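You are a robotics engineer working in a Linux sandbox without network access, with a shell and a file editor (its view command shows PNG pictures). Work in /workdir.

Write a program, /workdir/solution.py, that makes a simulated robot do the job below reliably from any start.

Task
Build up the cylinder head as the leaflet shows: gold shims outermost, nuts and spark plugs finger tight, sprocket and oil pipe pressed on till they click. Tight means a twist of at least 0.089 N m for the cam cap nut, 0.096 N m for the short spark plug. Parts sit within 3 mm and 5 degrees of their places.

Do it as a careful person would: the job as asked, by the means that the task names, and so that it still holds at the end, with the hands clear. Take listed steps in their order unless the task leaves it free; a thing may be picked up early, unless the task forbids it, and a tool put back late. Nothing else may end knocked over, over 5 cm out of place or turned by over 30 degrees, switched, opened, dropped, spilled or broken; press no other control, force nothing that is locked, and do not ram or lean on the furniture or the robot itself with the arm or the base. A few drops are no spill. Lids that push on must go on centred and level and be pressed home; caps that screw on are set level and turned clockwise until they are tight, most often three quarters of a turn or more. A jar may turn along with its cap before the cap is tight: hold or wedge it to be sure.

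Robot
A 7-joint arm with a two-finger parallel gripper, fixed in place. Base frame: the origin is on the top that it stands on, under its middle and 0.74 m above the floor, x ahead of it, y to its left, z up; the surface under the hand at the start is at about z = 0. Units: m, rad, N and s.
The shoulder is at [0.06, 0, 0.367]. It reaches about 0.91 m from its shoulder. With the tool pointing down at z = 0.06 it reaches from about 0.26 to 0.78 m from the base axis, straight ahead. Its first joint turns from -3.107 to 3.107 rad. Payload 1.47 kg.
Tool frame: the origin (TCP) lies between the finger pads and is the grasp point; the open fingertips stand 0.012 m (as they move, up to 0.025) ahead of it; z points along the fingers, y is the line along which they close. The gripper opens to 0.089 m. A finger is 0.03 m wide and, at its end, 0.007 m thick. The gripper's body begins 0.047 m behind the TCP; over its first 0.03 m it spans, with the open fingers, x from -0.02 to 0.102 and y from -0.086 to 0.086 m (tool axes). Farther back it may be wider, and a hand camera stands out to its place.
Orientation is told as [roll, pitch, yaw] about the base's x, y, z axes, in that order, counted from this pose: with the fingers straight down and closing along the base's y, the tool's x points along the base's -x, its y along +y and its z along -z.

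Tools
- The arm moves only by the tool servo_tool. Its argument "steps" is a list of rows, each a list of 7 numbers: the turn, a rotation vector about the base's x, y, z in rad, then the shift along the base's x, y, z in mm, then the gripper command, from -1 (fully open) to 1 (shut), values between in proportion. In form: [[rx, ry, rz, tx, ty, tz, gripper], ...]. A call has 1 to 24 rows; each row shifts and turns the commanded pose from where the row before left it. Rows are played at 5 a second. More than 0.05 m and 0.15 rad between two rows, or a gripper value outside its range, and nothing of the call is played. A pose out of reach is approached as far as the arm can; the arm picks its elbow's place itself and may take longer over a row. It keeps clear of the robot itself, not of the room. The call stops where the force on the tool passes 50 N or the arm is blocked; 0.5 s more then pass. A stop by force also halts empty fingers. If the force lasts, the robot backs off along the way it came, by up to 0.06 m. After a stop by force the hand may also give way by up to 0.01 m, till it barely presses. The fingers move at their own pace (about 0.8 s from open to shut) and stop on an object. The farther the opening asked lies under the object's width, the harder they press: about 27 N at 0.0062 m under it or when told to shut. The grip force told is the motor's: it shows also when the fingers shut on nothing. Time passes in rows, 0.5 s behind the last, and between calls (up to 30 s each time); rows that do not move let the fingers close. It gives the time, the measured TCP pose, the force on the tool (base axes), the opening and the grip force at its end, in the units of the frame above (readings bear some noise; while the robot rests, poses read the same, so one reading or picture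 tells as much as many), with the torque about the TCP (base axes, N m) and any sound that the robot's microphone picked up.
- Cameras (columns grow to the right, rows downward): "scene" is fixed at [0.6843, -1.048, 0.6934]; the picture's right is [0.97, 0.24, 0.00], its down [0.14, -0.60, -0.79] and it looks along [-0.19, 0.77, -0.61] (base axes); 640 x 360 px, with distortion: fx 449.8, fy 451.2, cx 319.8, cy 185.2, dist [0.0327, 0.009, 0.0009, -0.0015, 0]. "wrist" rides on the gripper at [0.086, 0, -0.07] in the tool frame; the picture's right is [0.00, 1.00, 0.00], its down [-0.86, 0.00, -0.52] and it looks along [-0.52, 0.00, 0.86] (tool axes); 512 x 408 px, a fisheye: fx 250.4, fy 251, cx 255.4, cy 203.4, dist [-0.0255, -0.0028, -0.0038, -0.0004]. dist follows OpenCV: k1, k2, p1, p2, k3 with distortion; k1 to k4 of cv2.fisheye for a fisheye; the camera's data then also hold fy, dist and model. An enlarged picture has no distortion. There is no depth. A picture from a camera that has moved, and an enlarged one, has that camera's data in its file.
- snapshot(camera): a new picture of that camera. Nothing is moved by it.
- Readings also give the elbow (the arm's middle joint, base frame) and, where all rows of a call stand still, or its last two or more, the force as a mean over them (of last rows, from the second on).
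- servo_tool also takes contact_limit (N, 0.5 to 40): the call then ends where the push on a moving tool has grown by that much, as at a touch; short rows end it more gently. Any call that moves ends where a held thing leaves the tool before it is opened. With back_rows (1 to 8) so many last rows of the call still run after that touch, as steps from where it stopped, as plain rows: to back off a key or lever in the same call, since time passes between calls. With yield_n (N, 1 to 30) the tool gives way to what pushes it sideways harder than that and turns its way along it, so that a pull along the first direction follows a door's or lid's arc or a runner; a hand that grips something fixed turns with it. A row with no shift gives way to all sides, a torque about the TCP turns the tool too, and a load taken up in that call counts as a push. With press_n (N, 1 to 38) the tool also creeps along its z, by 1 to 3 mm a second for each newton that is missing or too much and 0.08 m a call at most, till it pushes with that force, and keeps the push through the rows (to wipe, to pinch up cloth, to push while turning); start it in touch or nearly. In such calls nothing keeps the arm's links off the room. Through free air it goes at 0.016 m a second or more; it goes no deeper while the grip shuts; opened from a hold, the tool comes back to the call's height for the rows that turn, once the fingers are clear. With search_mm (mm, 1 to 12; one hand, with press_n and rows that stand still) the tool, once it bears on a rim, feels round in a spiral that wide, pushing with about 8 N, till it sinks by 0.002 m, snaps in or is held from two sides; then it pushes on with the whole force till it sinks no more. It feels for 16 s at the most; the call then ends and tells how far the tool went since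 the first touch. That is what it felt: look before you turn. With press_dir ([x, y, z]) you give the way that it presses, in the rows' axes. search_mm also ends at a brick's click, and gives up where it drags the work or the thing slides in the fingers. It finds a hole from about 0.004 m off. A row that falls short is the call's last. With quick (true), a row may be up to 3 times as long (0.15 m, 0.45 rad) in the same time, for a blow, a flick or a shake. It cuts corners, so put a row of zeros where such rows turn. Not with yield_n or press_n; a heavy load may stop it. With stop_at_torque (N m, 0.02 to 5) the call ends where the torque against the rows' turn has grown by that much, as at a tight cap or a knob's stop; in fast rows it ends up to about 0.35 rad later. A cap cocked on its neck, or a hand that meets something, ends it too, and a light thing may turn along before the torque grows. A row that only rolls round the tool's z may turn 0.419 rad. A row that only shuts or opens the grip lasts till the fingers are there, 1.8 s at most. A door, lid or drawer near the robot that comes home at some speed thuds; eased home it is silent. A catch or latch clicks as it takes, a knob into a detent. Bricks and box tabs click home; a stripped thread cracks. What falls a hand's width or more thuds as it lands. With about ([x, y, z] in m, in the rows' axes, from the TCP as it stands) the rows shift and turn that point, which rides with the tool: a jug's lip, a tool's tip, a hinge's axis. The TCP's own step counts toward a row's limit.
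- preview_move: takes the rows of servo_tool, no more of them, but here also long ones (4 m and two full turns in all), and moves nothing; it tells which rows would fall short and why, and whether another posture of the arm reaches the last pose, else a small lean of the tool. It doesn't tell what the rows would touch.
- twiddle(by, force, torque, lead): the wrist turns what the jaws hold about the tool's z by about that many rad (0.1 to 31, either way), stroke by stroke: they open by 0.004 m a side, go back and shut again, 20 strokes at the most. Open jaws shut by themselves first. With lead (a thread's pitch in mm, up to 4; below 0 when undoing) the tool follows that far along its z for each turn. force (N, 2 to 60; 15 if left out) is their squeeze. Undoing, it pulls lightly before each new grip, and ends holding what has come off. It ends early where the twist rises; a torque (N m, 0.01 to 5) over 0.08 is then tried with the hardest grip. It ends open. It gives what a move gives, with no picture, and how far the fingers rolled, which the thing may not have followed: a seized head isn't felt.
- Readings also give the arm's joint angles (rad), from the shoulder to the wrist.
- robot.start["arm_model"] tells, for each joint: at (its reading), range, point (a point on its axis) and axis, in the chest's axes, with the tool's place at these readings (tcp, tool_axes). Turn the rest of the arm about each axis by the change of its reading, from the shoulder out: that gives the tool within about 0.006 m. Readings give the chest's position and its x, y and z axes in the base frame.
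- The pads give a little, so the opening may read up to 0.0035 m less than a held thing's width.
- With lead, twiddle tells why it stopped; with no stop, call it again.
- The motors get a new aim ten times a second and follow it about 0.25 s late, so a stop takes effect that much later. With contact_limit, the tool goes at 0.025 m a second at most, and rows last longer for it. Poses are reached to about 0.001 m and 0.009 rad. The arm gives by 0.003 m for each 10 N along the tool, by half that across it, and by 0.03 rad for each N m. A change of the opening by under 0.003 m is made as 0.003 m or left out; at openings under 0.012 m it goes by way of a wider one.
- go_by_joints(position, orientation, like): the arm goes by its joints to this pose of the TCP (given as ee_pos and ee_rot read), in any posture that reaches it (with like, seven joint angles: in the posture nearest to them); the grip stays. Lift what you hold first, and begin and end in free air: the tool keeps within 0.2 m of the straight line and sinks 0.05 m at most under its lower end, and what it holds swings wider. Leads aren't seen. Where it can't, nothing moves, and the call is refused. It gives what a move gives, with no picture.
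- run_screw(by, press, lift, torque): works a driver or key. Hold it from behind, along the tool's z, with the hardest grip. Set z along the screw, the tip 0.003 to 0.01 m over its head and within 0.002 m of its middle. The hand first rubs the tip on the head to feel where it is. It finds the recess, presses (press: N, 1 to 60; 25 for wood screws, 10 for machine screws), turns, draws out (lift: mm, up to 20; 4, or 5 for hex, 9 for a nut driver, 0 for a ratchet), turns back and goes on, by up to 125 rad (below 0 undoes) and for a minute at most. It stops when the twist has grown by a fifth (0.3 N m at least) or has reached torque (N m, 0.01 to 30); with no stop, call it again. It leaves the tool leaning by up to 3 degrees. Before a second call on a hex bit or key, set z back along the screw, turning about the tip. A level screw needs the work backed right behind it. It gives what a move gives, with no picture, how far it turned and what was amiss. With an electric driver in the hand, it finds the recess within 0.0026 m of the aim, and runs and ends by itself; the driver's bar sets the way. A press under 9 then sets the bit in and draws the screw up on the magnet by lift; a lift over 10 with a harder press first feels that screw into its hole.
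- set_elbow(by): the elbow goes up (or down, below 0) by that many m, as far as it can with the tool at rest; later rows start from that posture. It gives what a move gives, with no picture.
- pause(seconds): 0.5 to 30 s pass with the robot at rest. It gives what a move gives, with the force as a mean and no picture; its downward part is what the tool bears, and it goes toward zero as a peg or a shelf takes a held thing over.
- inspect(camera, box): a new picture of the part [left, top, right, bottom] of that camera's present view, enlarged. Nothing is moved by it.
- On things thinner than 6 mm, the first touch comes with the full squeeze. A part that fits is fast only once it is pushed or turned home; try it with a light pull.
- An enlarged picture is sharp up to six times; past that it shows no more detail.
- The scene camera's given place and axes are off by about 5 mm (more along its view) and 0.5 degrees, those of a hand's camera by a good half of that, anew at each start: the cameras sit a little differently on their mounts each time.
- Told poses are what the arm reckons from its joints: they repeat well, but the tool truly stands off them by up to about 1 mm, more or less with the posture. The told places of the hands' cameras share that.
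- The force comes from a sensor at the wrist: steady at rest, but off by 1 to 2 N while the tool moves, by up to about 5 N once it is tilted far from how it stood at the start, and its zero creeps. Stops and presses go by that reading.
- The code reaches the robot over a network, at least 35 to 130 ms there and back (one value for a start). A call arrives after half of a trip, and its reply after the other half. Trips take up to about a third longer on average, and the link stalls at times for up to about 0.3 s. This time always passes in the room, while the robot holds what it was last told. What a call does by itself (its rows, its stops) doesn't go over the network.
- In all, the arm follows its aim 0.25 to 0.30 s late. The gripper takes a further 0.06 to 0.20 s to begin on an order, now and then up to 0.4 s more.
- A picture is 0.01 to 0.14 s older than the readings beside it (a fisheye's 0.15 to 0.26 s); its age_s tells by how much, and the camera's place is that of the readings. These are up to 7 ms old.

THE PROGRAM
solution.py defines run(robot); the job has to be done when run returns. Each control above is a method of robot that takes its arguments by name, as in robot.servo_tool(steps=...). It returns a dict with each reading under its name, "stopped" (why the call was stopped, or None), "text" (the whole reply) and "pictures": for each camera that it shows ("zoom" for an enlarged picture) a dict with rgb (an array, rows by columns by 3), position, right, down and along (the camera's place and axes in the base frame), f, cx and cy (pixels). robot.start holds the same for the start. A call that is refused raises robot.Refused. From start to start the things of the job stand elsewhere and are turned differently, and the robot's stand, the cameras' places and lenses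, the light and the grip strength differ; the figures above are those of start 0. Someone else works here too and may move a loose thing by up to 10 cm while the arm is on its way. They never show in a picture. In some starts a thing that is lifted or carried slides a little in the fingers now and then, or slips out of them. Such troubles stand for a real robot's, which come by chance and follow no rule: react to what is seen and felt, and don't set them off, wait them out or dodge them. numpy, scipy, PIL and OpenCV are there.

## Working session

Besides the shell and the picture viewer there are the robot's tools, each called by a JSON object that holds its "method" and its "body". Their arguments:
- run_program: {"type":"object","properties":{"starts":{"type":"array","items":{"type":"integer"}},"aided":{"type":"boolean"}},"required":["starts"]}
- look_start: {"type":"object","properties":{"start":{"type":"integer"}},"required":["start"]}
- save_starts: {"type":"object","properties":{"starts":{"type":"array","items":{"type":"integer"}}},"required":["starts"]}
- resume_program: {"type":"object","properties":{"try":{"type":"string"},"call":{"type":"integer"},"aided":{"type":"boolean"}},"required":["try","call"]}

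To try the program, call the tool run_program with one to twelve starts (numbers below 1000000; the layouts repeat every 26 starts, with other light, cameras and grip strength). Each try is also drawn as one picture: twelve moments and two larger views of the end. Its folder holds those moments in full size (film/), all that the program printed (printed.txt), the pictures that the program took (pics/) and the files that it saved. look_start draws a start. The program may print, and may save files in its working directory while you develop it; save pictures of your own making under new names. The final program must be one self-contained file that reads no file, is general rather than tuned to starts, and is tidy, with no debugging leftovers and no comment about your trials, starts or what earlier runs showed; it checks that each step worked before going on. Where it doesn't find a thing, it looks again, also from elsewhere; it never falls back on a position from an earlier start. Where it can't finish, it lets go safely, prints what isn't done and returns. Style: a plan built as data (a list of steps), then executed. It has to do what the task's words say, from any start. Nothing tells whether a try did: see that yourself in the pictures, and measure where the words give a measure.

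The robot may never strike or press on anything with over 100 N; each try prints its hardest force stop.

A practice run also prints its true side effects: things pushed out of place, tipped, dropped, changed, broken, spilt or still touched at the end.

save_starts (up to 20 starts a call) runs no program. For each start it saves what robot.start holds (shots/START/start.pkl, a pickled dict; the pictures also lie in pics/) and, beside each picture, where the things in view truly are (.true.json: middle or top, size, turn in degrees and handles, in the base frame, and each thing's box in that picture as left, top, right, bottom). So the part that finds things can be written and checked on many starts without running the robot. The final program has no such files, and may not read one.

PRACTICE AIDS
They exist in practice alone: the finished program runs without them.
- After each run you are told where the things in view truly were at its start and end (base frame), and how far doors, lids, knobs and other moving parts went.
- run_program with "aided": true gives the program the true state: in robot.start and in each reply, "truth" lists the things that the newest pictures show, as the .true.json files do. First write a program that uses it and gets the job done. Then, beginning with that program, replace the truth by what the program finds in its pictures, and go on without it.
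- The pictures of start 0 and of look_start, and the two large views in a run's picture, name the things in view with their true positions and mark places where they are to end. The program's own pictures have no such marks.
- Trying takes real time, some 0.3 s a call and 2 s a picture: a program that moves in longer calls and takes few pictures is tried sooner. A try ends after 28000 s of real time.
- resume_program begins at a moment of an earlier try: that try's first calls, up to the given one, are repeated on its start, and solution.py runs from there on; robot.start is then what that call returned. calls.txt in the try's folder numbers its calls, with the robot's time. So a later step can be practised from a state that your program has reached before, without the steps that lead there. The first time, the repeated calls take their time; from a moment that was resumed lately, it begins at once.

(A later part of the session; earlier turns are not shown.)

```bash
cd /workdir; cat src/10_geometry* src/20_models* src/25_kinds*
```

```text
import itertools
import re
from dataclasses import dataclass, replace
from functools import cached_property, lru_cache

import cv2
import numpy as np
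from scipy.optimize import least_squares
from scipy.spatial import ConvexHull, cKDTree
from scipy.spatial.transform import Rotation

# ---------------------------------------------------------------- geometry (mm, rad; poses are 4 x 4 matrices)

PI = np.pi
EX, EY, EZ = np.eye(3)


def unit(v):
    return v / np.maximum(np.linalg.norm(v, axis=-1, keepdims=True), 1e-9)


def wrap(angle):
    return (angle + PI) % (2 * PI) - PI


def pose(position=(0, 0, 0), rotation=None):
    T = np.eye(4)
    T[:3, 3] = position
    if rotation is not None:
        T[:3, :3] = rotation
    return T


def shift(x=0.0, y=0.0, z=0.0):
    return pose((x, y, z))


def turn(rotvec):
    angle = float(np.sqrt(np.dot(rotvec, rotvec)))
    if angle < 1e-12:
        return np.eye(4)
    x, y, z = np.asarray(rotvec) / angle
    K = np.array([[0, -z, y], [z, 0, -x], [-y, x, 0]])
    return pose(rotation=np.eye(3) + np.sin(angle) * K + (1 - np.cos(angle)) * K @ K)


def rot_x(angle):
    return turn(EX * angle)


def rot_y(angle):
    return turn(EY * angle)


def rot_z(angle):
    return turn(EZ * angle)


def inv(T):
    return np.linalg.inv(T)


def apply(T, points):
    return np.asarray(points) @ T[:3, :3].T + T[:3, 3]


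def turned_about(T, point, rotvec):
    return pose(point) @ turn(rotvec) @ pose(-np.asarray(point)) @ T


def rotvec_between(A, B):
    """The turn, in the outer frame, that takes pose A to pose B."""
    return Rotation.from_matrix(B[:3, :3] @ A[:3, :3].T).as_rotvec()


def align(a, b):
    """The smallest turn that takes direction a to direction b."""
    axis = np.cross(a, b)
    return unit(axis) * np.arctan2(np.linalg.norm(axis), np.dot(a, b))


def distance(A, B):
    return np.linalg.norm(A[:3, 3] - B[:3, 3])


def nearest_to(T, poses):
    """That of the poses which is turned least from T."""
    return poses[np.argmax((poses[:, :3, :3] * T[:3, :3]).sum((1, 2)))]


def levelled(T):
    return shift(*T[:2, 3]) @ rot_z(heading_of(T[:, 0]))


def heading_of(direction):
    return np.arctan2(direction[1], direction[0])


def box(x, y, z):
    return np.array(list(itertools.product(x, y, z)), float)


def grid(x, y, z, spacing):
    a, b = np.meshgrid(np.arange(x[0], x[1], spacing), np.arange(y[0], y[1], spacing))
    return np.stack([a, b, np.full(a.shape, float(z))], -1)


def lathe(profile, sides=24):
    """The corners of a convex body of revolution about z, from its (z, radius) pairs."""
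    a = np.arange(sides) * 2 * PI / sides
    return np.array([(r * np.cos(t), r * np.sin(t), z) for z, r in profile for t in a])


def rod(z0, z1, radius, sides=24):
    return lathe([(z0, radius), (z1, radius)], sides)


def prism(outline, z0, z1):
    return np.array([(x, y, z) for x, y in outline for z in (z0, z1)], float)


def ring(centre, radius, normal=EZ, span=(0, 2 * PI)):
    """A circle drawn on a face, as a chain of points and the face's normal."""
    a = np.linspace(*span, 25)
    side = unit(np.cross(normal, EZ)) if abs(normal[2]) < 0.9 else EX
    return np.asarray(centre) + radius * (np.outer(np.cos(a), side) + np.outer(np.sin(a), np.cross(side, normal))), normal


def frame_mark(x, y, z):
    corners = [(x[0], y[0]), (x[1], y[0]), (x[1], y[1]), (x[0], y[1]), (x[0], y[0])]
    return np.array([(a, b, z) for a, b in corners], float), EZ


class Shape:
    """A union of convex solids, with lines drawn on it and none inside the `cut`; knows which of its edges a camera sees."""

    def __init__(self, solids, marks=(), spacing=1.5, cut=None):
        self.spacing = spacing
        self.hulls = [ConvexHull(points) for points in solids]
        self.planes = [np.unique(hull.equations.round(5), axis=0) for hull in self.hulls]
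        self.corners = np.vstack([hull.points[hull.vertices] for hull in self.hulls])
        self.middles = np.array([hull.points.mean(0) for hull in self.hulls])
        self.radii = np.array([np.linalg.norm(hull.points - m, axis=1).max() for hull, m in zip(self.hulls, self.middles)])
        self.centre = (self.corners.min(0) + self.corners.max(0)) / 2
        self.radius = np.linalg.norm(self.corners - self.centre, axis=1).max()
        self.girth = 7 * self.radius
        self.balance = np.average(self.middles, 0, [hull.volume for hull in self.hulls])
        edges = [(a, b, normal, normal) for chain, normal in marks for a, b in zip(chain, chain[1:])]
        drawn = len(edges)
        for hull in self.hulls:
            for i, (simplex, others) in enumerate(zip(hull.simplices, hull.neighbors)):
                for k, j in enumerate(others):
                    if j > i and hull.equations[i, :3] @ hull.equations[j, :3] < 0.9999:
                        a, b = hull.points[np.delete(simplex, k)]
                        edges.append((a, b, hull.equations[i, :3], hull.equations[j, :3]))
        rows = []
        for index, (a, b, first, second) in enumerate(edges):
            length = np.linalg.norm(b - a)
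            n = max(1, round(length / spacing))
            sharp = index < drawn or first @ second < 0.6
            rows += [np.r_[a + (b - a) * (k + 0.5) / n, (b - a) / length, first, second, sharp, length / n] for k in range(n)]
        rows = np.array(rows)
        point, first, second = rows[:, :3], rows[:, 6:9], rows[:, 9:12]
        keep = np.all([self.distance(point + 0.6 * a - 0.3 * b) > 0 for a, b in ((first, second), (second, first))], axis=0)
        rows = rows[keep & (cut is None or cut.distance(point) > 0)]
        self.points, self.tangents, self.first, self.second = (rows[:, k:k + 3] for k in (0, 3, 6, 9))
        self.sharp, self.lengths = rows[:, 12] > 0, rows[:, 13]

    def distance(self, points):
        """A lower bound of each point's distance from the shape, below 0 inside."""
        return np.min([(points @ p[:, :3].T + p[:, 3]).max(1) for p in self.planes], axis=0)

    def hides(self, points, eye, margin=-0.25):
        hidden = np.zeros(len(points), bool)
        if not len(points):
            return hidden
        middle = points.mean(0)
        aside = np.linalg.norm(np.cross(self.middles - eye, unit(middle - eye)), axis=1)
        for k in np.flatnonzero(aside < self.radii + np.linalg.norm(points - middle, axis=1).max()):
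            p = self.planes[k]
            start = points @ p[:, :3].T + p[:, 3] - margin
            rate = p[:, :3] @ eye + p[:, 3] - margin - start
            t = -start / np.where(np.abs(rate) < 1e-9, 1e-9, rate)
            hidden |= np.where(rate < 0, t, 0).max(1).clip(0) < np.where(rate < 0, 1, t).min(1).clip(None, 1)
        return hidden

    def edges_seen_from(self, eye):
        sight = eye - self.points
        a, b = (sight * self.first).sum(1) > 0, (sight * self.second).sum(1) > 0
        index = np.flatnonzero((a != b) | (self.sharp & a))
        return index[~self.hides(self.points[index], eye)] if len(self.hulls) > 1 else index

    @cached_property
    def core(self):
        """Points spread through the inside."""
        points = np.random.default_rng(0).uniform(self.corners.min(0), self.corners.max(0), (1000, 3))
        depth = -self.distance(points)
        return points[depth > 0.15 * depth.max()][:40]

    @cached_property
    def skin(self):
        """Points spread over the surface."""
        found, spacing = [], 1.5 * self.spacing
        for hull in self.hulls:
            for a, b, c in hull.points[hull.simplices]:
                n = int(max(np.linalg.norm(b - a), np.linalg.norm(c - a), np.linalg.norm(c - b)) / spacing) + 1
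                i, j = np.triu_indices(n + 1)
                found.append(a + np.outer(i / n, b - a) + np.outer(1 - j / n, c - a))
        found = np.vstack(found)
        found = found[np.unique(np.round(found / spacing * 1.2), axis=0, return_index=True)[1]]
        return np.vstack([found[self.distance(found) > -0.5], self.points[self.sharp]])


# ---------------------------------------------------------------- the kit
# Head frame: x along the camshaft toward the chain end, y toward the leaflet, z up from the table.

BOARD_TOP, LOW_DECK, DECK, CAM_AXIS, STUD_TOP = 15.0, 60.0, 77.0, 103.0, 127.0
BORES, SADDLES, STUD_Y, PORT_X, PORT_Y, PLUG_Y = (-78, -22, 22, 78), (-50, 50), 23, 22, 35, -64
ALONG_X = rot_y(PI / 2)

HEAD = Shape(
    [box((-100, 100), (-37, 48), (BOARD_TOP, DECK)), box((-100, 100), (-87, -30), (BOARD_TOP, LOW_DECK))]
    + [box((x - 9, x + 9), (s * 11.15, s * 32), (DECK - 1, CAM_AXIS)) for x in SADDLES for s in (-1, 1)]
    + [box((x - 9, x + 9), (-13, 13), (DECK - 1, CAM_AXIS - 11)) for x in SADDLES]
    + [lathe([(CAM_AXIS - 1, 3.9), (STUD_TOP - 1.2, 3.9), (STUD_TOP, 2.8)], 12) + (x, s * STUD_Y, 0)
       for x in SADDLES for s in (-1, 1)],
    [ring((x, 0, DECK), 14) for x in BORES]
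    + [ring((s * PORT_X, PORT_Y, DECK), r) for s in (-1, 1) for r in (4.22, 7.27)]
    + [ring((x, PLUG_Y, LOW_DECK), r) for x in SADDLES for r in (7.09, 12.26)]
    + [frame_mark((70, 98), (-72, -56), LOW_DECK), frame_mark((-25, 25), (-74, -54), LOW_DECK)], spacing=4)

BOARD_X, BOARD_Y, TABLE_EDGE = (-340, 340), (-126, 174), -172
POSTS = (-305, -258, -211, -164)
BOARD = Shape([box(BOARD_X, BOARD_Y, (0, BOARD_TOP))], spacing=3)
MAT = Shape([box((-500, 500), (TABLE_EDGE + 5, 300), (-0.1, 0))], spacing=500)
PEGS = Shape([rod(BOARD_TOP, 22, 3.6, 8) + (x, 34, 0) for x in POSTS])
FIXTURES = Shape(
    [rod(BOARD_TOP, 23, 7.5, 12) + (x, -26, 0) for x in POSTS]
    + [box((s * 100, s * 112), (-60, 22), (BOARD_TOP, 23)) for s in (-1, 1)]
    + [box((-70, 70), y, (BOARD_TOP, 23)) for y in ((-99, -87), (48, 60))]
    + [box((x - 16, x + 16), (-100, -69), (BOARD_TOP, 31)) for x in (210, 280)]
    + [box((x - 7, x + 7), (114, 150), (BOARD_TOP, 72)) for x in SADDLES]
    + [box((x - 12, x + 12), (87, 111), (BOARD_TOP, 28.5)) for x in (228, 272)]
    + [box((214, 236), (-8, 16), (BOARD_TOP, 27)), box((220, 230), (-19, 27), (BOARD_TOP, 27))]
    + [box((280, 300), (-22, 30), (BOARD_TOP, 31)), box((287, 293), (-28, 36), (BOARD_TOP, 31))], spacing=3)
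NAME_PLATE = Shape([box((-85, 85), (-122, -104), (BOARD_TOP - 0.2, BOARD_TOP + 0.1))])

# Leaflet frame: x along its foot, y toward its back.
LEAFLET_LEAN = rot_x(np.radians(62))
LEAFLET = Shape([apply(LEAFLET_LEAN, box((-210, 210), (0, 300), (-1, 1)))], spacing=6)

TAPPET = Shape([lathe([(0, 12.1), (1.5, 13.5), (24, 13.5)])], [ring((0, 0, 24), 12.15)])
SHIM = Shape([lathe([(0, 10.4), (0.6, 11), (3.4, 11), (4, 10.4)])])
NUT = Shape([rod(0, 13, 7.5, 6)], [ring((0, 0, 13), 4.3), ring((0, 0, 0), 4.3, -EZ)], spacing=1)
CAP = Shape(
    [prism([(sx * x, sy * y) for x, y in ((32, 4), (28, 9)) for sx in (-1, 1) for sy in (-1, 1)], 0, 16),
     np.vstack([box((-15.5, 15.5), (-9, 9), (15.4,)), box((-9.1, 9.1), (-9, 9), (19,))])],
    [ring((s * STUD_Y, 0, z), 4.55, n) for s in (-1, 1) for z, n in ((16, EZ), (0, -EZ))]
    + [ring((0, s * 9, 0), 11.2, s * EY, (0, PI)) for s in (-1, 1)]
    + [(box((s * 11.2,), (-9, 9), (0,)), -EZ) for s in (-1, 1)], cut=Shape([box((-11, 11), (-10, 10), (-1, 1))]))
PLUG = Shape([lathe([(0, 5.8), (1, 6.8), (13, 6.8)]), rod(12, 21, 10), rod(20, 31, 12, 6),
              lathe([(30, 6.1), (48, 6.1), (63.3, 5)]), rod(62.5, 72.5, 2.8, 12)])
SPACER = Shape([lathe([(-5, 13.3), (-4.3, 14), (4.3, 14), (5, 13.3)])], [ring((0, 0, s * 5), 7.6, s * EZ) for s in (-1, 1)])
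SPROCKET = Shape([lathe([(-7, 12.3), (-6.3, 13), (6.3, 13), (7, 12.3)]), rod(-2.2, 2.2, 27.3)],
                 [ring((0, 0, s * z), r, s * EZ) for s in (-1, 1) for z, r in ((7, 8.1), (6.2, 13.1))], cut=Shape([rod(-3, 3, 30)]))
PIPE = Shape(
    [rod(0, 38, 3.5, 12) + (s * PORT_X, 0, 0) for s in (-1, 1)]
    + [lathe([(8, 6.4), (13.5, 6.4), (14.5, 5.4)], 16) + (s * PORT_X, 0, 0) for s in (-1, 1)]
    + [apply(shift(z=47) @ ALONG_X, points)
       for points in (rod(-14, 14, 3.5, 12), lathe([(-9, 5.4), (-8.2, 6.2), (8.2, 6.2), (9, 5.4)]))])
CAMSHAFT = Shape(
    [rod(-96, 101, 8.6), rod(100, 104, 12.8), lathe([(103, 6.9), (130, 6.9), (134, 4.5)])]
    + [rod(x - 9, x + 9, 10.9) for x in SADDLES] + [rod(s * 37, s * 40, 13.8) for s in (-1, 1)]
    + [np.vstack([rod(x - 6, x + 6, 12.4), rod(x - 6, x + 6, 5.2) + (-8.8, s * 8.8, 0)]) for x, s in zip(BORES, (1, -1, 1, -1))],
    spacing=2.5)



@dataclass(eq=False)
class Kind:
    name: str
    shape: Shape
    count: int
    pinches: tuple          # where the pads may bear: (point between them, closing direction, width, dislike)
    spins: int = 1          # in how many rolls about its z it is gripped alike
    rests: tuple = ()       # how it may lie: (attitude with the long side along x, headings to try)
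    props: tuple = ()       # the same, for when it is propped on something
    tint: tuple = None      # weights of log red, green and blue that come to over 1 on it
    flip: np.ndarray = None  # turns it end for end, where both ends are alike
    twin: np.ndarray = None  # turns it end for end, where the ends only look alike
    hollow: bool = False    # open at the top end only, which tells it from its twin
    bites: tuple = (4, 7)   # how far the fingertips pass the point between the pads
    homes: tuple = ()       # the poses, in the head frame, at which the kit's holders keep it

    @cached_property
    def symmetries(self):
        ends = [np.eye(4)] + [self.flip] * (self.flip is not None)
        return np.array([end @ roll for end in ends for roll in rolls(self.spins)])

    @cached_property
    def ups(self):
        """The directions in the part that point up when it lies at rest."""
        found = [attitude[2, :3] @ S[:3, :3] for attitude, _ in self.rests for S in self.symmetries] + [-EZ] * (self.twin is not None)
        return np.unique(np.round(found, 3) + 0.0, axis=0)


def headings(span, step):
    return np.radians(np.arange(0, span, step))


def rolls(count):
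    return np.array([rot_z(a) for a in headings(360, 360 / count)])


def end_for_end(length):
    return shift(z=length) @ rot_x(PI)


def propped(rests, slopes):
    return tuple((rot_y(slope) @ attitude, angles) for attitude, angles in rests for slope in slopes)


ROUND = 24
UPRIGHT, INVERTED, ON_SIDE, ON_FLAT = np.eye(4), rot_x(PI), rot_x(PI / 2), ALONG_X @ rot_z(PI / 6)
GOLD, BLUE = (0.7, 0.7, -1.4), (-2, 0, 2)
PLUG_RESTS = ((ON_FLAT, headings(360, 10)),)
CAP_RESTS = (UPRIGHT, headings(180, 10)), (INVERTED, headings(180, 10)), (ON_SIDE, headings(360, 10))
KINDS = {kind.name: kind for kind in (
    Kind("plug", PLUG, 2, [((0, 0, 42), EY, 12, 0), ((0, 0, 49), EY, 12, 0), ((0, 0, 58), EY, 10.6, 0.4), ((0, 0, 7), EY, 13.6, 1),
                           ((0, 0, 25), EY, 23, 1), ((0, 0, 36), EZ, 74, 1.2)], ROUND,
         PLUG_RESTS, propped(PLUG_RESTS, (-0.3, -0.15, 0.15, 0.3))),
    Kind("tappet", TAPPET, 4, [((0, 0, 20), EY, 27, 0), ((0, 0, 10), EY, 27, 0.1), ((0, 0, 12), EZ, 24, 0.5)], ROUND,
         ((UPRIGHT, [0]), (ON_FLAT, headings(180, 15))), twin=end_for_end(24), hollow=True),
    Kind("nut", NUT, 4, [((0, 0, z), *across) for z in (10, 3) for across in ((EY, 13, 0), (EX, 15, 0.6))], 6,
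         ((UPRIGHT, headings(60, 20)), (ON_FLAT, headings(180, 20))), tint=GOLD, twin=end_for_end(13)),
    Kind("cap", CAP, 2, [((0, 0, 10), EX, 64, 0), ((0, 0, 11), EY, 18, 0.2)]
         + [((22, 0, 9), s * axis, width, 0.6) for s in (-1, 1) for axis, width in ((EY, 18), (EZ, 16))], 2,
         CAP_RESTS, propped(CAP_RESTS, (-0.33, 0.33))),
    *(Kind(name, SHIM, 2, [((0, 0, 2), EY, 22, 0)], ROUND, ((UPRIGHT, [0]),), ((rot_y(0.45), headings(360, 20)),), tint,
           end_for_end(4), bites=(2.6, 1.4), homes=tuple(shift(x, -26.4, 23) for x in POSTS))
      for name, tint in (("gold shim", GOLD), ("blue shim", BLUE))),
    Kind("camshaft", CAMSHAFT, 1, [((0, 0, 0), s * EY, 17.4, 0) for s in (-1, 1)], homes=(shift(0, 131.6, 75) @ ALONG_X,)),
    Kind("spacer", SPACER, 1, [((0, 0, 0), EY, 28, 0), ((0, 0, 2), EY, 28, 0.5)], ROUND, ((UPRIGHT, [0]), (ALONG_X, headings(180, 15))),
         flip=INVERTED, homes=(shift(225.2, 3.6, 35) @ ALONG_X,)),
    Kind("sprocket", SPROCKET, 1, [((0, 0, 0), EY, 55, 0)], ROUND, ((UPRIGHT, [0]),),
         flip=INVERTED, homes=(shift(290.2, 3.6, 48) @ ALONG_X,)),
    Kind("oil pipe", PIPE, 1, [((0, 0, 47), EY, 12.6, 0), ((0, 0, 30), EX, 51, 1)], 2, ((ON_SIDE, headings(360, 10)),),
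         bites=(2.5, 4, 7), homes=(shift(250, 99, 20.5),)))}
SHIMS = KINDS["gold shim"], KINDS["blue shim"]


@dataclass(eq=False)
class Step:
    """One part and its place on the head."""
    kind: Kind
    seat: np.ndarray        # the part's pose when home, in the head frame
    engage: float           # how far short of the seat it can first touch
    push: float             # the force at which a push toward the seat ends, N
    play: float = 2.2       # how far short of the seat it may be let go
    thread: float = 0.0     # the last mm of the way that are screwed
    clicks: bool = False
    way_out: tuple = (0, 0, 1)
    part: "Part" = None     # the part that is on the seat or on its way in
    fast: bool = False      # screwed tight or clicked

    def __str__(self):
        return f"{self.kind.name} at ({self.seat[0, 3]:.0f}, {self.seat[1, 3]:.0f})"

    @property
    def stands(self):
        """Whether the part stays in its hole when it is let go before it is fast."""
        return self.engage - self.thread > 4

    @property
    def guided(self):
        """Whether a hole or a pin leads the part to its seat."""
        return self.engage > 3

    @property
    def standoff(self):
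        return self.engage + 14

    def out(self, head):
        return head[:3, :3] @ self.way_out

    def pose_at(self, head, gap):
        return pose(self.out(head) * gap) @ head @ self.seat

    def correction(self, T, goal):
        """The move that takes the part from pose T to the goal; a round or threaded part keeps its roll."""
        spin = align(T[:3, 2], goal[:3, 2]) if self.thread or self.kind.spins == ROUND else rotvec_between(T, goal)
        return pose(goal[:3, 3] - T[:3, 3]) @ turned_about(np.eye(4), T[:3, 3], spin)

    def gap_of(self, head, T):
        """How far a part at that pose is short of the seat, and how far beside the way in."""
        offset = apply(T, self.kind.shape.centre) - apply(head @ self.seat, self.kind.shape.centre)
        return offset @ self.out(head), np.linalg.norm(np.cross(offset, self.out(head)))

    def has_reached(self, head, T, gap):
        short, aside = self.gap_of(head, T)
        return short < gap and aside < 2.5


def build_plan():
    """The leaflet's steps, in its order."""
    return [
        *(Step(KINDS["tappet"], shift(x, 0, 63), engage=14, push=7, play=2.5) for x in BORES),
        *(Step(KINDS["gold shim" if abs(x) == max(BORES) else "blue shim"], shift(x, 0, 86), engage=1.5, push=3, play=4) for x in BORES),
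        Step(KINDS["camshaft"], shift(z=CAM_AXIS) @ ALONG_X, engage=11, push=10),
        *(Step(KINDS["cap"], shift(x, 0, CAM_AXIS) @ rot_z(PI / 2), engage=24, push=8) for x in SADDLES),
        *(Step(KINDS["nut"], shift(x, s * STUD_Y, 119), engage=8, push=3, thread=7) for x in SADDLES for s in (-1, 1)),
        Step(KINDS["spacer"], shift(108.5, 0, CAM_AXIS) @ ALONG_X, engage=30, push=5, way_out=(1, 0, 0)),
        Step(KINDS["sprocket"], shift(121.5, 0, CAM_AXIS) @ ALONG_X, engage=19, push=8, play=3.5, clicks=True, way_out=(1, 0, 0)),
        Step(KINDS["oil pipe"], shift(0, PORT_Y, 69.5), engage=7.5, push=6, play=3.5, clicks=True),
        *(Step(KINDS["plug"], shift(x, PLUG_Y, 48.7), engage=11.3, push=4, play=4.2, thread=5) for x in SADDLES)]
```

```bash
cd /workdir; cat src/40_hand*
```

```text
# ---------------------------------------------------------------- the arm and its hand

FULL_OPENING = 88.8
TOOL_AT_ZERO = pose(rotation=np.diag([-1.0, 1, -1]))
CAMERA = pose((86.3, 0, -69.4), np.column_stack([(0, 1, 0), (-0.8553, 0, -0.5182), (-0.5182, 0, 0.8553)]))
BEST_SIGHT = 0.25      # the angle to the tool's z at which the camera's view is freest of the fingers
NEAREST_WRIST = 205.0  # to the first joint's axis
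FULL_STRETCH = 0.995


class Setback(Exception):
    """A try did not work, and another may."""


class DeadEnd(Exception):
    """No further try is of use."""


def downward(heading, tilt=0.0):
    """Fingers down, the camera's side toward `heading` and lifted by `tilt`."""
    return rot_z(heading) @ rot_y(-tilt) @ rot_x(PI)


def finger_reach(opening):
    return float(np.interp(opening, (35, 50, 70, FULL_OPENING), (25, 23.2, 19, 12.6)))


def grip_command(opening):
    return float(np.clip(1 - 2 * opening / FULL_OPENING, -1, 1))


def hand_boxes(narrow, wide):
    """Boxes (low corner, high corner) around the hand while its opening lies between the two."""
    tip, back, a, b = finger_reach(narrow), finger_reach(wide) - 43, narrow / 2, wide / 2
    fingers = [((-15, a, back), (15, b + 7, tip)), ((-11, a, back), (11, b + 12.5, tip - 6)),
               ((-14, a, -50), (14, b + 22, tip - 41)), ((-14, a, -90), (14, min(b + 45, 78), tip - 50))]
    mirrored = [((lo[0], -hi[1], lo[2]), (hi[0], -lo[1], hi[2])) for lo, hi in fingers]
    body = [((-22, -54, -62), (22, 54, -47)), ((-30, -54, -85), (30, 54, -60)), ((-38, -54, -150), (38, 54, -80)),
            ((66, -22, -108), (106, 22, -52)), ((30, -10, -125), (80, 10, -78)), ((-62, -25, -125), (-30, 25, -70)),
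            ((-45, -45, -295), (45, 45, -150))]
    return np.array(fingers + mirrored + body, float)


@lru_cache
def fingers_shape(opening):
    boxes = hand_boxes(opening, opening)[:10] + [[-0.7], [0.7]]
    return Shape([box(*b.T) for b in boxes], spacing=50)


class Kinematics:
    def __init__(self, start):
        model = start["arm_model"]
        chest = pose(np.array(start["chest position"]) * 1000, np.array(start["chest axes"]).T)
        self.zero, self.limits = np.array(model["at"]), np.array(model["range"])
        self.points = apply(chest, np.array(model["point"]) * 1000)
        self.axes = unit(np.array(model["axis"]) @ chest[:3, :3].T)
        self.tool = chest @ pose(np.array(model["tcp"]) * 1000, np.array(model["tool_axes"]).T)
        self.shoulder = self.points[1]
        upper, fore = np.linalg.norm(self.points[[3, 4]] - self.points[[1, 3]], axis=1)
        self.span = upper + fore

    def forward(self, joints):
        T, points, axes = np.eye(4), [], []
        for point, axis, angle in zip(self.points, self.axes, joints - self.zero):
            points.append(apply(T, point))
            axes.append(T[:3, :3] @ axis)
            step = turn(axis * angle)
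            step[:3, 3] = point - step[:3, :3] @ point
            T = T @ step
        return T @ self.tool, np.array(points), np.array(axes)

    def outward(self, point):
        return heading_of(point - self.shoulder)

    def wrist_offset(self, T):
        return (apply(T, (0, 0, -200)) - self.shoulder)[:2]

    def kept_out(self, T, nearest):
        offset = self.wrist_offset(T)
        return shift(*(unit(offset) * max(0, nearest - np.linalg.norm(offset)))) @ T

    def roll_between(self, A, B, last_joint):
        """The turn about the tool's z from A to B, the way round that the last joint, at its present angle, allows."""
        roll = shortest_roll(A, B)
        a, b = (self.nearest_joints(T)[0] for T in (A, B))
        wanted = b[6] - last_joint - wrap(a[6] - last_joint) - wrap(b[0] - a[0])
        return wanted + wrap(roll - wanted)

    def stretch(self, T):
        """Roughly how far the wrist is from the shoulder, as a share of the arm's length."""
        z = T[..., :3, 2]
        flange = T[..., :3, 3] - 247 * z - self.shoulder
        across = flange - (flange * z).sum(-1, keepdims=True) * z
        return np.linalg.norm(flange - 76 * unit(across), axis=-1) / self.span

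    def nearest_joints(self, T):
        """Joint angles with the elbow up, and by how much they miss the pose."""
        q = np.array([heading_of(self.wrist_offset(T)), 0.3, 0, 1.7, 0, 1.0, 0])
        q[6] = shortest_roll(self.forward(q)[0], T)
        for _ in range(40):
            tool, points, axes = self.forward(q)
            error = np.r_[T[:3, 3] - tool[:3, 3], 300 * rotvec_between(tool, T), -10 * q[2], -3 * q[4]]
            J = np.vstack([np.cross(axes, tool[:3, 3] - points).T, 300 * axes.T, 10 * np.eye(7)[2], 3 * np.eye(7)[4]])
            step = np.linalg.solve(J.T @ J + 60 * np.eye(7), J.T @ error)
            q += step * min(1, 0.5 / max(np.abs(step).max(), 1e-9))
            if np.abs(step).max() < 3e-3:
                break
        q[6] = wrap(q[6])
        return q, np.linalg.norm(error[:6])

    def solve(self, T):
        """Joint angles with room to spare in every joint, or None."""
        if self.stretch(T) > FULL_STRETCH or np.linalg.norm(self.wrist_offset(T)) < NEAREST_WRIST:
            return None
        q, miss = self.nearest_joints(T)
        room = np.minimum(q - self.limits[:, 0], self.limits[:, 1] - q)
        return q if miss < 2 and (room > (0.1, 0.1, 0.1, 0.06, 0.1, 0.1, 0.06)).all() else None


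class Hand:
    """Moves the tool and keeps the newest readings. `aim` is the pose last commanded."""

    def __init__(self, robot):
        self.robot = robot
        self.arm = Kinematics(robot.start)
        self.lens = robot.start["pictures"]["wrist"]
        self.mounting = np.eye(4)
        self.command = -1.0
        self.clicks = 0
        self.read(robot.start)
        self.aim = self.tool

    def read(self, reply):
        self.tool = pose(np.array(reply["ee_pos"]) * 1000, Rotation.from_euler("xyz", reply["ee_rot"]).as_matrix()) @ TOOL_AT_ZERO
        self.joints = np.array(reply["joint angles"])
        self.opening = reply["opening"] * 1000
        self.force = np.array(reply["contact_force"])
        self.text = reply["text"]
        self.clicks += bool(re.search("heard:.*(snap|click)", self.text))
        self.stopped = bool(reply["stopped"]) or "out of reach" in self.text

    def follow(self, path, rests=0, **options):
        """Plays one row for each pose. Tells whether the last one was reached without a stop."""
        path = [T for A, B in zip([self.aim] + path, path) for T in between(A, B, 49.5, stride=0.149)]
        path += (path[-1:] or [self.aim]) * rests
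        for start in range(0, len(path), 24):
            rows = []
            for T in path[start:start + 24]:
                rows.append([*map(float, rotvec_between(self.aim, T)), *map(float, T[:3, 3] - self.aim[:3, 3]), self.command])
                self.aim = T
            self.read(self.robot.servo_tool(steps=rows, **options))
            if self.stopped:
                self.aim = self.tool
                return False
        return True

    def line(self, goal, pace=45.0, rests=0, **options):
        return self.follow(between(self.aim, goal, pace), rests, **options)

    def settle(self, goal):
        """In free air: makes up for what the commanded pose has drifted from the measured one."""
        if distance(self.tool, self.aim) > 1.5 or np.linalg.norm(rotvec_between(self.tool, self.aim)) > 0.012:
            self.aim = self.tool
            self.line(goal, rests=1)

    def by_joints(self, goal, joints):
        angles = Rotation.from_matrix((goal @ inv(TOOL_AT_ZERO))[:3, :3]).as_euler("xyz")
        self.read(self.robot.go_by_joints(position=(goal[:3, 3] / 1000).tolist(), orientation=angles.tolist(), like=joints.tolist()))
        self.aim = self.tool

    def advance(self, goal, pace, force):
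        """Goes to the goal unless something holds the tool up; a mere brush doesn't end the move."""
        for _ in range(4):
            before = self.tool
            if self.line(goal, pace, contact_limit=force) or distance(self.tool, before) < 1 or distance(self.tool, goal) < 1:
                break

    def ease(self, free_force):
        """Gives way until the force is as it was in free air."""
        for _ in range(3):
            push = self.force - free_force
            if np.linalg.norm(push) > 3:
                self.line(pose(push / 3.3) @ self.aim, 5, rests=1)

    def set_opening(self, opening):
        self.command = grip_command(opening)
        self.follow([], rests=1)

    def twiddle(self, angle, torque, lead):
        """Tells how far the fingers rolled, and whether the twist ended it. The jaws are left open."""
        self.read(self.robot.twiddle(by=angle, force=15, torque=torque, lead=lead))
        self.aim, self.command = self.tool, grip_command(self.opening)
        rolled = re.search(r"fingers rolled: (-?[\d.]+)", self.text)
        return float(rolled[1]) if rolled else 0.0, "rose to the torque" in self.text

    def picture(self, point, radius):
        """An enlarged picture of the ball of that radius around the point."""
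        local = apply(inv(self.tool @ CAMERA @ self.mounting), point)
        angle = np.arctan2(np.linalg.norm(local[:2]), local[2])
        bent = angle * (1 + sum(k * angle ** (2 * i + 2) for i, k in enumerate(self.lens["dist"])))
        middle = unit(local[:2]) * bent * self.lens["f"] + (self.lens["cx"], self.lens["cy"])
        half = max(36.0, self.lens["f"] * np.arctan(radius / np.linalg.norm(local)))
        size = np.array(self.lens["rgb"].shape[1::-1])
        middle = np.clip(middle, 20, size - 20)
        corners = np.clip([middle - half, middle + half], 0, size).round().ravel()
        reply = self.robot.inspect(camera="wrist", box=[int(c) for c in corners])
        view = View(reply["pictures"]["zoom"], self.mounting)
        view.tool = view.told @ inv(CAMERA)
        view.fingers = [(fingers_shape(round(self.opening)), view.tool)]
        return view


def shortest_roll(A, B):
    swung = turn(align(A[:3, 2], B[:3, 2])) @ A
    return heading_of(swung[:3, :3].T @ B[:3, 0])


def between(A, B, pace=45.0, roll=None, parts=1, stride=0.14):
    """Poses from A to B, `parts` to a row: the tool's z swings straight over while the tool rolls about it."""
    swing, way = align(A[:3, 2], B[:3, 2]), B[:3, 3] - A[:3, 3]
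    roll = shortest_roll(A, B) if roll is None else roll
    n = parts * (int(max(np.linalg.norm(way) / pace, np.hypot(roll, np.linalg.norm(swing)) / stride)) + 1)
    return [pose(A[:3, 3] + way * s, (turn(swing * s) @ A @ rot_z(roll * s))[:3, :3]) for s in np.arange(1, n + 1) / n]
```

```bash
cd /workdir; cat src/50_bench* src/55_scout*
```

```text
# ---------------------------------------------------------------- the bench: what stands where, and free ways

HAND_MARGINS = np.array([0, 0.3, 1, 2] * 2 + [2, 2, 2, 4, 2, 4, 6])
ELBOW_CREEP = 0.6   # how far the third joint may wander, rad
UNIT_CUBE = box((0, 1), (0, 1), (0, 1)) > 0
ARM_BASE = Shape([rod(100, 330, 68, 12) + (60, 0, 0), box((-140, 142), (-135, 220), (0, 102))], spacing=10)


@dataclass(eq=False)
class Part:
    kind: Kind
    pose: np.ndarray
    fitted: bool = False    # on the head
    looks: int = 0          # how often it was examined where it now lies
    troubles: int = 0       # tries with it that came to nothing, and times set down

    @property
    def centre(self):
        return apply(self.pose, self.kind.shape.centre)


def corners_of(boxes):
    return np.where(UNIT_CUBE, boxes[:, 1:], boxes[:, :1]).reshape(-1, 3)


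def touches(boxes, points, margins):
    points = points[(np.abs(points - (boxes.max((0, 1)) + boxes.min((0, 1))) / 2) < np.ptp(boxes, axis=(0, 1)) / 2 + 20).all(1)]
    x, y, z = points.T.copy()
    for (lo, hi), m in zip(boxes, margins):
        if ((z < hi[2] + m) & (z > lo[2] - m) & (x < hi[0] + m) & (x > lo[0] - m) & (y < hi[1] + m) & (y > lo[1] - m)).any():
            return True
    return False


class Bench:
    """The kit as last seen, and the hand's ways through it."""

    def __init__(self, hand):
        self.hand, self.arm = hand, hand.arm
        self.head = np.eye(4)
        self.leaflet = None
        self.parts = []
        self.held, self.in_hand = None, None

    def move_head(self, head):
        for part in self.parts:
            if ground(apply(inv(self.head), part.centre)):
                part.pose = head @ inv(self.head) @ part.pose
        self.head = head

    def bodies(self, without=()):
        found = [(HEAD, self.head), (FIXTURES, self.head), (ARM_BASE, np.eye(4))] + [(LEAFLET, self.leaflet)] * (self.leaflet is not None)
        return found + [(part.kind.shape, part.pose) for part in self.parts if part is not self.held and part not in without]

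    def obstacles(self, without=()):
        return np.vstack([apply(T, shape.skin) for shape, T in self.bodies(without) + [(PEGS, self.head)]]
                         + [apply(self.head, BOARD.points[BOARD.points[:, 2] > 14])])

    def height_over_ground(self, points):
        return np.minimum(BOARD.distance(apply(inv(self.head), points)), points[:, 2])

    def is_clear(self, tool, boxes, cloud, margin, headroom):
        """Whether the boxes that ride on the tool keep a margin from the cloud, and headroom over board and table."""
        margins = np.append(HAND_MARGINS, 0)[:len(boxes)]
        if (self.height_over_ground(apply(tool, corners_of(boxes))) < np.repeat(margins + headroom, 8).clip(0)).any():
            return False
        return not touches(boxes, apply(inv(tool), cloud), (margins + margin).clip(0))

    def posture(self, tool, cloud):
        """Joint angles for the pose with the forearm and wrist clear of the room, or None."""
        joints = self.arm.solve(tool)
        if joints is not None:
            points = self.arm.forward(joints)[1]
            links = np.vstack([np.linspace(points[3], points[4], 5)[2:], points[6]])
            high = cloud[(cloud[:, 2] > links[:, 2].min() - 70) & (np.hypot(cloud[:, 0] - 60, cloud[:, 1]) > 80)]
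            if links[:, 2].min() > 80 and (np.linalg.norm(high[:, None] - links, axis=-1) > 70).all():
                return joints
        return None

    def hand_volume(self, opening=None):
        boxes = hand_boxes(*sorted((self.hand.opening, opening or self.hand.opening)))
        if self.held:
            corners = apply(self.in_hand, self.held.kind.shape.corners)
            boxes = np.vstack([boxes, [(corners.min(0), corners.max(0))]])
        return boxes

    def way(self, goal, opening):
        """The way up, and the way on to the goal, across as low as is safe: a pose for each row."""
        start, cloud, boxes = self.hand.aim, self.obstacles(), self.hand_volume(opening)
        roll = self.arm.roll_between(start, goal, self.hand.joints[6])
        nearest = min(NEAREST_WRIST, *(np.linalg.norm(self.arm.wrist_offset(T)) for T in (start, goal)))
        for floor in np.arange(min(start[2, 3], goal[2, 3]), 450, 20):
            up, over = (shift(z=max(0, floor - T[2, 3])) @ T for T in (start, goal))
            across = [self.arm.kept_out(T, nearest) for T in between(up, over, 45, roll, parts=2)]
            if all(self.is_clear(T, boxes, cloud, 8, 34) for T in [up] + across[::-1]):
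                rise = between(start, up) + [up] if floor > start[2, 3] else []
                return rise, across[1::2] + ([over] + between(over, goal) if floor > goal[2, 3] else [])
        raise Setback("no free way")

    def straighten(self):
        """Brings the elbow back on top, where the hand has room to sway."""
        hand, cloud, boxes = self.hand, self.obstacles(), self.hand_volume()
        for lift in range(0, 300, 20):
            T = shift(z=lift) @ hand.aim
            joints = self.posture(T, cloud)
            if joints is not None and self.is_clear(T, boxes, cloud, 18, 70):
                hand.line(T)
                hand.by_joints(T, joints)
                return

    def travel(self, goal, opening=None):
        """Goes to the pose. The fingers take the opening where they have room for it."""
        hand = self.hand
        if abs(hand.joints[2]) > ELBOW_CREEP:
            self.straighten()
        rise, onward = self.way(goal, opening)
        if opening and abs(opening - hand.opening) > 0.7 and hand.follow(rise):
            if abs(opening - hand.opening) < 3.5:   # the fingers make no small changes
                hand.set_opening(opening + 7)
            hand.set_opening(opening)
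            rise = []
        if not hand.follow(rise + onward, rests=1):
            raise Setback("stopped on the way")
        hand.settle(goal)

    def viewpoint(self, point, away, side=0.0, slant=0.0):
        """A tool pose whose camera sees the point. `side` turns the camera's side away from outward,
        `slant` turns its sight from straight down toward that side; both give way where the arm needs it."""
        cloud, boxes = self.obstacles(), self.hand_volume()
        choices = itertools.product((0, 0.5, -0.5, 1, -1), (0, 0.3, -0.3, 0.6, -0.6), (1, 1.3))
        for turned, leant, farther in sorted(choices, key=lambda c: abs(c[0]) + 1.2 * abs(c[1]) + 2 * c[2]):
            T = downward(self.arm.outward(point) + side + turned, BEST_SIGHT + slant + leant)
            T = pose(point - apply(T @ pose(CAMERA[:3, 3]) @ rot_y(-BEST_SIGHT), (0, 0, away * farther))) @ T
            if self.is_clear(T, boxes, cloud, 25, 40) and self.posture(T, cloud) is not None:
                return T
        raise Setback("no place to look from")

    def look(self, point, radius, away, side=0.0, slant=0.0):
        self.travel(self.viewpoint(point, away, side, slant))
        return self.hand.picture(point, radius)

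# ---------------------------------------------------------------- looking around

SEARCH_AREA = (-400, 400), (TABLE_EDGE + 2, 230)
STATIONS = [(0, -90), (160, -90), (320, -90), (320, 135), (160, 135), (0, 135), (-160, 135), (-320, 135), (-320, -90), (-160, -90)]
PLAIN, DOUBTFUL, ABSENT = 0.06, -0.04, -0.3     # evidence for a part, as a share of its girth
SEEN, CLEARLY_SEEN, HEAD_SEEN = 0.45, 0.62, 0.22    # matches at which a thing counts as being where it is expected
HOME = 2.5      # the gap at which a part counts as seated


class Scout:
    """Finds the kit and keeps the bench's picture of it up to date."""

    def __init__(self, bench):
        self.bench, self.hand = bench, bench.hand
        self.mistaken = []      # parts that were not there when looked at from near

    def find_head(self):
        bench, hand = self.bench, self.hand
        hand.line(shift(z=max(0, 345 - hand.aim[2, 3])) @ hand.aim)
        for bench.head in board_guesses(View(hand.robot.start["pictures"]["scene"])):
            middle = apply(bench.head, (0, -20, DECK))
            above = bench.viewpoint(middle, 400)
            hand.by_joints(above, hand.arm.solve(above))
            views = [hand.picture(middle, 160)]
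            fit = find_head(views[0], bench.head)
            if fit.match > 0.55:
                bench.head = levelled(fit.pose)
                views += [bench.look(apply(bench.head, (0, -20, DECK)), 125, 240, *way) for way in ((1.7, -0.3), (-1.7, 0.1))]
                hand.mounting, bench.head = calibrate(views, bench.head)
                return
        raise DeadEnd("the cylinder head was not found")

    def find_head_again(self):
        bench = self.bench
        fit = find_head(bench.look(apply(bench.head, (0, -20, DECK)), 170, 380), bench.head)
        if fit.match > SEEN and distance(fit.pose, bench.head) > 2.5:
            bench.move_head(levelled(fit.pose))

    def survey(self, side=0.0):
        """Looks over the whole bench for the parts that are missing."""
        bench, views, wide = self.bench, [], []
        for u, v in STATIONS:
            views.append(bench.look(apply(bench.head, (u, v, BOARD_TOP)), 165, 355, side))
            if bench.leaflet is None and v > 0 and abs(u) < 200:
                wide.append(self.hand.picture(apply(bench.head, (u, 270, BOARD_TOP)), 260))
        if wide:
            bench.leaflet = find_leaflet(wide, bench.head)
            bench.parts = [Part(kind, bench.head @ kind.homes[0], looks=1) for kind in KINDS.values() if len(kind.homes) == 1]
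            for T in bench.head @ SHIMS[0].homes:
                shares = [tint_of(kind, T, views) for kind in SHIMS]
                if max(shares) > 0.3:
                    bench.parts.append(Part(SHIMS[np.argmax(shares)], T, looks=1))
        self.take_stock(views, *SEARCH_AREA, DOUBTFUL)

    def search_near(self, place):
        """Looks for missing parts as far around the place as a thing may be moved."""
        u, v, _ = apply(inv(self.bench.head), place)
        views = [self.bench.look(apply(self.bench.head, (u, v, BOARD_TOP)), 175, 355, side) for side in (-0.7, 0.7)]
        self.take_stock(views, (u - 150, u + 150), (max(v - 150, TABLE_EDGE + 2), v + 150), PLAIN)

    def take_stock(self, views, x, y, least):
        bench = self.bench

        def convinces(kind, fit):
            centre = apply(fit.pose, kind.shape.centre)
            mistakes = sum(part.kind is kind and np.linalg.norm(part.centre - centre) < 10 for part in self.mistaken)
            return fit.evidence > (least + 0.12 * mistakes ** 2) * kind.shape.girth

        self.forget_missing(views)
        wanted = {kind: kind.count - sum(part.kind is kind for part in bench.parts) for kind in KINDS.values() if kind.rests}
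        for kind, fit in find_parts({kind: n for kind, n in wanted.items() if n}, views, bench.head, bench.bodies(), x, y, convinces):
            bench.parts.append(Part(kind, fit.pose))

    def forget_missing(self, views):
        """Drops the loose parts that the pictures show not to be where they were."""
        bench = self.bench
        loose = [part for part in bench.parts if part.kind.rests and not part.fitted and part is not bench.held]
        for view in views:
            view.explain(bench.bodies(loose), bench.head)
        for part in loose:
            shape, near = part.kind.shape, showing(views, part.centre, 25)
            fit = refine(shape, part.pose, near, slack=(2, 2, 0.3, 0.01, 0.01, 0.05), screens=bench.bodies([part]))
            if fit.evidence < ABSENT * shape.girth:
                bench.parts.remove(part)

    def loose_part(self, kind):
        """A part of that kind that has been seen from near: one that gave no trouble, and stands upright if any does."""
        bench = self.bench
        for side in (1.5, -1.5, 0.7, None):
            while loose := [part for part in bench.parts if part.kind is kind and not part.fitted]:
                part = min(loose, key=lambda part: part.troubles - 0.9 * abs(part.pose[2, 2]))
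                if part.looks or self.verify(part):
                    return part
            for part in [Part(kind, bench.head @ T) for T in kind.homes]:
                if all(np.linalg.norm(other.centre - part.centre) > 12 for other in bench.parts) and self.examine(part):
                    bench.parts.append(part)
                    return part
            if side:
                self.survey(side)
        raise DeadEnd(f"no {kind.name} was found")

    def lose(self, part):
        self.bench.parts.remove(part)
        self.search_near(part.centre)

    def trace_dropped(self, part, step):
        """Finds a part that fell out of the fingers: on its seat, near where it fell, or anywhere."""
        bench = self.bench
        if np.linalg.norm((part.centre - step.pose_at(bench.head, 0)[:3, 3])[:2]) < 15:
            step.part, part.fitted, part.pose = part, True, step.pose_at(bench.head, step.engage)
            self.gauge(step)
            return
        step.part = None
        self.lose(part)
        if sum(other.kind is part.kind for other in bench.parts) < part.kind.count:
            self.survey()

    def verify(self, part):
        """Examines a loose part, and looks for it round about if it is not there."""
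        there = self.examine(part)
        if not there:
            self.mistaken.append(part)
            self.lose(part)
        return there

    def examine(self, part):
        """Sees from two sides how a loose part lies. Tells whether it is there."""
        bench, kind, before = self.bench, part.kind, part.centre
        radius, others = kind.shape.radius + 25, bench.bodies([part])

        def merit(fits):
            return sum(fit.evidence for fit in fits) - 0.3 * kind.shape.girth * (not is_stable(kind, fits[0].pose, bench.head, others))

        views = [bench.look(before, radius, 160 + radius, *way) for way in ((-0.8, -0.5), (0.8, -0.2))]
        for view in views:
            view.explain(others, bench.head)
        fits = [refine(kind.shape, part.pose, views, (4, 3, 2, 1.2, 0.8), (3, 3, 0.3, 0.01, 0.01, 0.05), screens=others)]
        fits += identify(kind, before, views, bench.head, others, reach=10, tries=9)
        fit, edges = max(((fit, edge_support(kind.shape, fit.pose, views, others)) for fit in fits), key=merit)
        if fit.evidence < PLAIN * kind.shape.girth and edges.match < CLEARLY_SEEN or kind.tint and tint_of(kind, fit.pose, views) < 0.1:
            return False
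        turned = kind.twin is not None and fit.pose[:3, 2] @ part.pose[:3, 2] < -0.5
        part.pose = fit.pose @ kind.twin if turned else fit.pose
        if kind.hollow:
            self.tell_ends(part, views)
        part.looks = 1 + part.looks * (np.linalg.norm(part.centre - before) < 3)
        return True

    def tell_ends(self, part, views):
        bench, others = self.bench, self.bench.bodies([part])
        vote = right_way_round(part.kind, part.pose, views, others)
        along = wrap(heading_of(part.pose[:, 2]) - bench.arm.outward(part.centre))
        for side, slant in itertools.product([wrap(2 * along) / 2], (-0.7, 0.6)):
            if abs(vote) < 25:
                vote += right_way_round(part.kind, part.pose, [bench.look(part.centre, 30, 180, side, slant)], others)
        if vote < 0:
            part.pose = part.pose @ part.kind.twin

    def track(self, part):
        """Corrects the pose of the part under the hand. Tells whether it is still there, as far as can be seen."""
        shape = part.kind.shape
        view = self.hand.picture(part.centre, shape.radius + 15)
        fit = refine(shape, part.pose, [view], slack=(3, 3, 0.2, 0.01, 0.01, 0.03), screens=self.bench.bodies([part]))
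        if fit.length < 2.5 * shape.radius:
            return True
        if fit.match < SEEN or part.kind.tint and tint_of(part.kind, fit.pose, [view]) < 0.05:
            return False
        part.pose = fit.pose
        return True

    def sight_grip(self):
        """Sees how the part sits in the fingers while it still lies where it was."""
        bench, shape = self.bench, self.bench.held.kind.shape
        view = self.hand.picture(apply(self.hand.tool @ bench.in_hand, shape.centre), shape.radius + 10)
        fit = refine(shape, view.tool @ bench.in_hand, [view], (2, 1.2, 0.8), (1.5, 1.5, 0.2, 0.01, 0.01, 0.01), screens=bench.bodies())
        if fit.match > SEEN:
            bench.in_hand = inv(view.tool) @ fit.pose

    def sight_slip(self, view):
        """Sees whether the held part has slid or swung between the pads."""
        bench, shape, axes = self.bench, self.bench.held.kind.shape, view.tool[:3, :3]
        T, screens, pinch = view.tool @ bench.in_hand, bench.bodies(), apply(view.tool, (0, 0, 18))
        firm = refine(shape, T, [view], (1.2, 0.8), (0.15, 0.15, 0.15, 0.002, 0.002, 0.002), axes, screens)
        starts = [pose(-drop * retreat_of(view.tool)) @ turned_about(T, pinch, swing * axes[:, 1])
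                  for drop, swing in ((0, 0), (3, 0), (7, 0), (0, 0.12), (0, -0.12), (0, 0.25), (0, -0.25))]
        slid = max((refine(shape, S, [view], slack=(1, 0.3, 3, 0.004, 0.15, 0.004), axes=axes, screens=screens) for S in starts),
                   key=lambda fit: fit.evidence)
        moved = np.linalg.norm(apply(slid.pose, shape.corners) - apply(T, shape.corners), axis=1).max()
        marked = moved > 2.5 or np.linalg.norm(rotvec_between(T, slid.pose)) > 0.09
        bench.in_hand = inv(view.tool) @ (slid if marked and slid.match > max(firm.match + 0.12, SEEN) else firm).pose

    def sight_head(self, view):
        """The head frame as this picture shows it."""
        bench = self.bench
        screens = [(part.kind.shape, part.pose) for part in bench.parts if part.fitted and part is not bench.held]
        screens += [(bench.held.kind.shape, view.tool @ bench.in_hand)] if bench.held else []
        return refine(HEAD, bench.head, [view], (4, 3, 2, 1.2, 0.8), (3, 3, 0.3, 0.002, 0.002, 0.005), screens=screens)

    def sight_seat(self, step):
        """The head frame and the held part's pose, both from one picture."""
        bench, shape = self.bench, step.kind.shape
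        view = self.hand.picture(apply(step.pose_at(bench.head, step.engage), shape.centre), max(65, shape.radius + 20))
        self.sight_slip(view)
        fit = self.sight_head(view)
        if fit.match < HEAD_SEEN:
            raise Setback("the head is not where it was")
        if distance(fit.pose, bench.head) > 2.5:
            bench.move_head(levelled(fit.pose))
        return fit.pose, view.tool @ bench.in_hand

    def gauge(self, step):
        """Sees how far the part that was let go is from its seat."""
        bench, part, shape = self.bench, step.part, step.kind.shape
        radius, others, views = max(50, shape.radius + 15), bench.bodies([part]), []
        gaps = np.linspace(0, max(step.gap_of(bench.head, part.pose)[0], step.thread, 3), 3)
        axes = turn(align(EZ, step.out(bench.head)))[:3, :3]
        for way in (None, (1.3, -0.5), (-1.3, -0.5)):
            view = bench.look(part.centre, radius, 150 + radius, *way) if way else self.hand.picture(part.centre, radius)
            head = self.sight_head(view)
            if head.match > HEAD_SEEN:
                view.camera = bench.head @ inv(head.pose) @ view.camera
            views.append(view)
            starts = [step.pose_at(bench.head, gap) @ rot_z(roll) for gap in gaps for roll in headings(60 if step.thread else 1, 20)]
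            fit = max((refine(shape, T, views, (2, 1.2, 0.8), (0.3, 0.3, 3, 0.01, 0.01, 0.01), axes, others) for T in starts),
                      key=lambda fit: fit.evidence)
            if not step.guided:
                beside = slide(shape, step.pose_at(bench.head, 1), views, 14)[1]
                beside = refine(shape, beside, views, slack=(3, 3, 1, 0.05, 0.05, 0.05), screens=others)
                fit = beside if beside.match > fit.match + 0.12 else fit
            seen = fit.match > SEEN and not (part.kind.tint and tint_of(part.kind, fit.pose, views) < 0.05)
            if seen and step.has_reached(bench.head, fit.pose, HOME + step.thread * (not step.fast)):
                break
        if not seen:
            step.part, step.fast = None, False
            self.lose(part)
            raise Setback("it is not on its seat")
        part.pose = fit.pose
```

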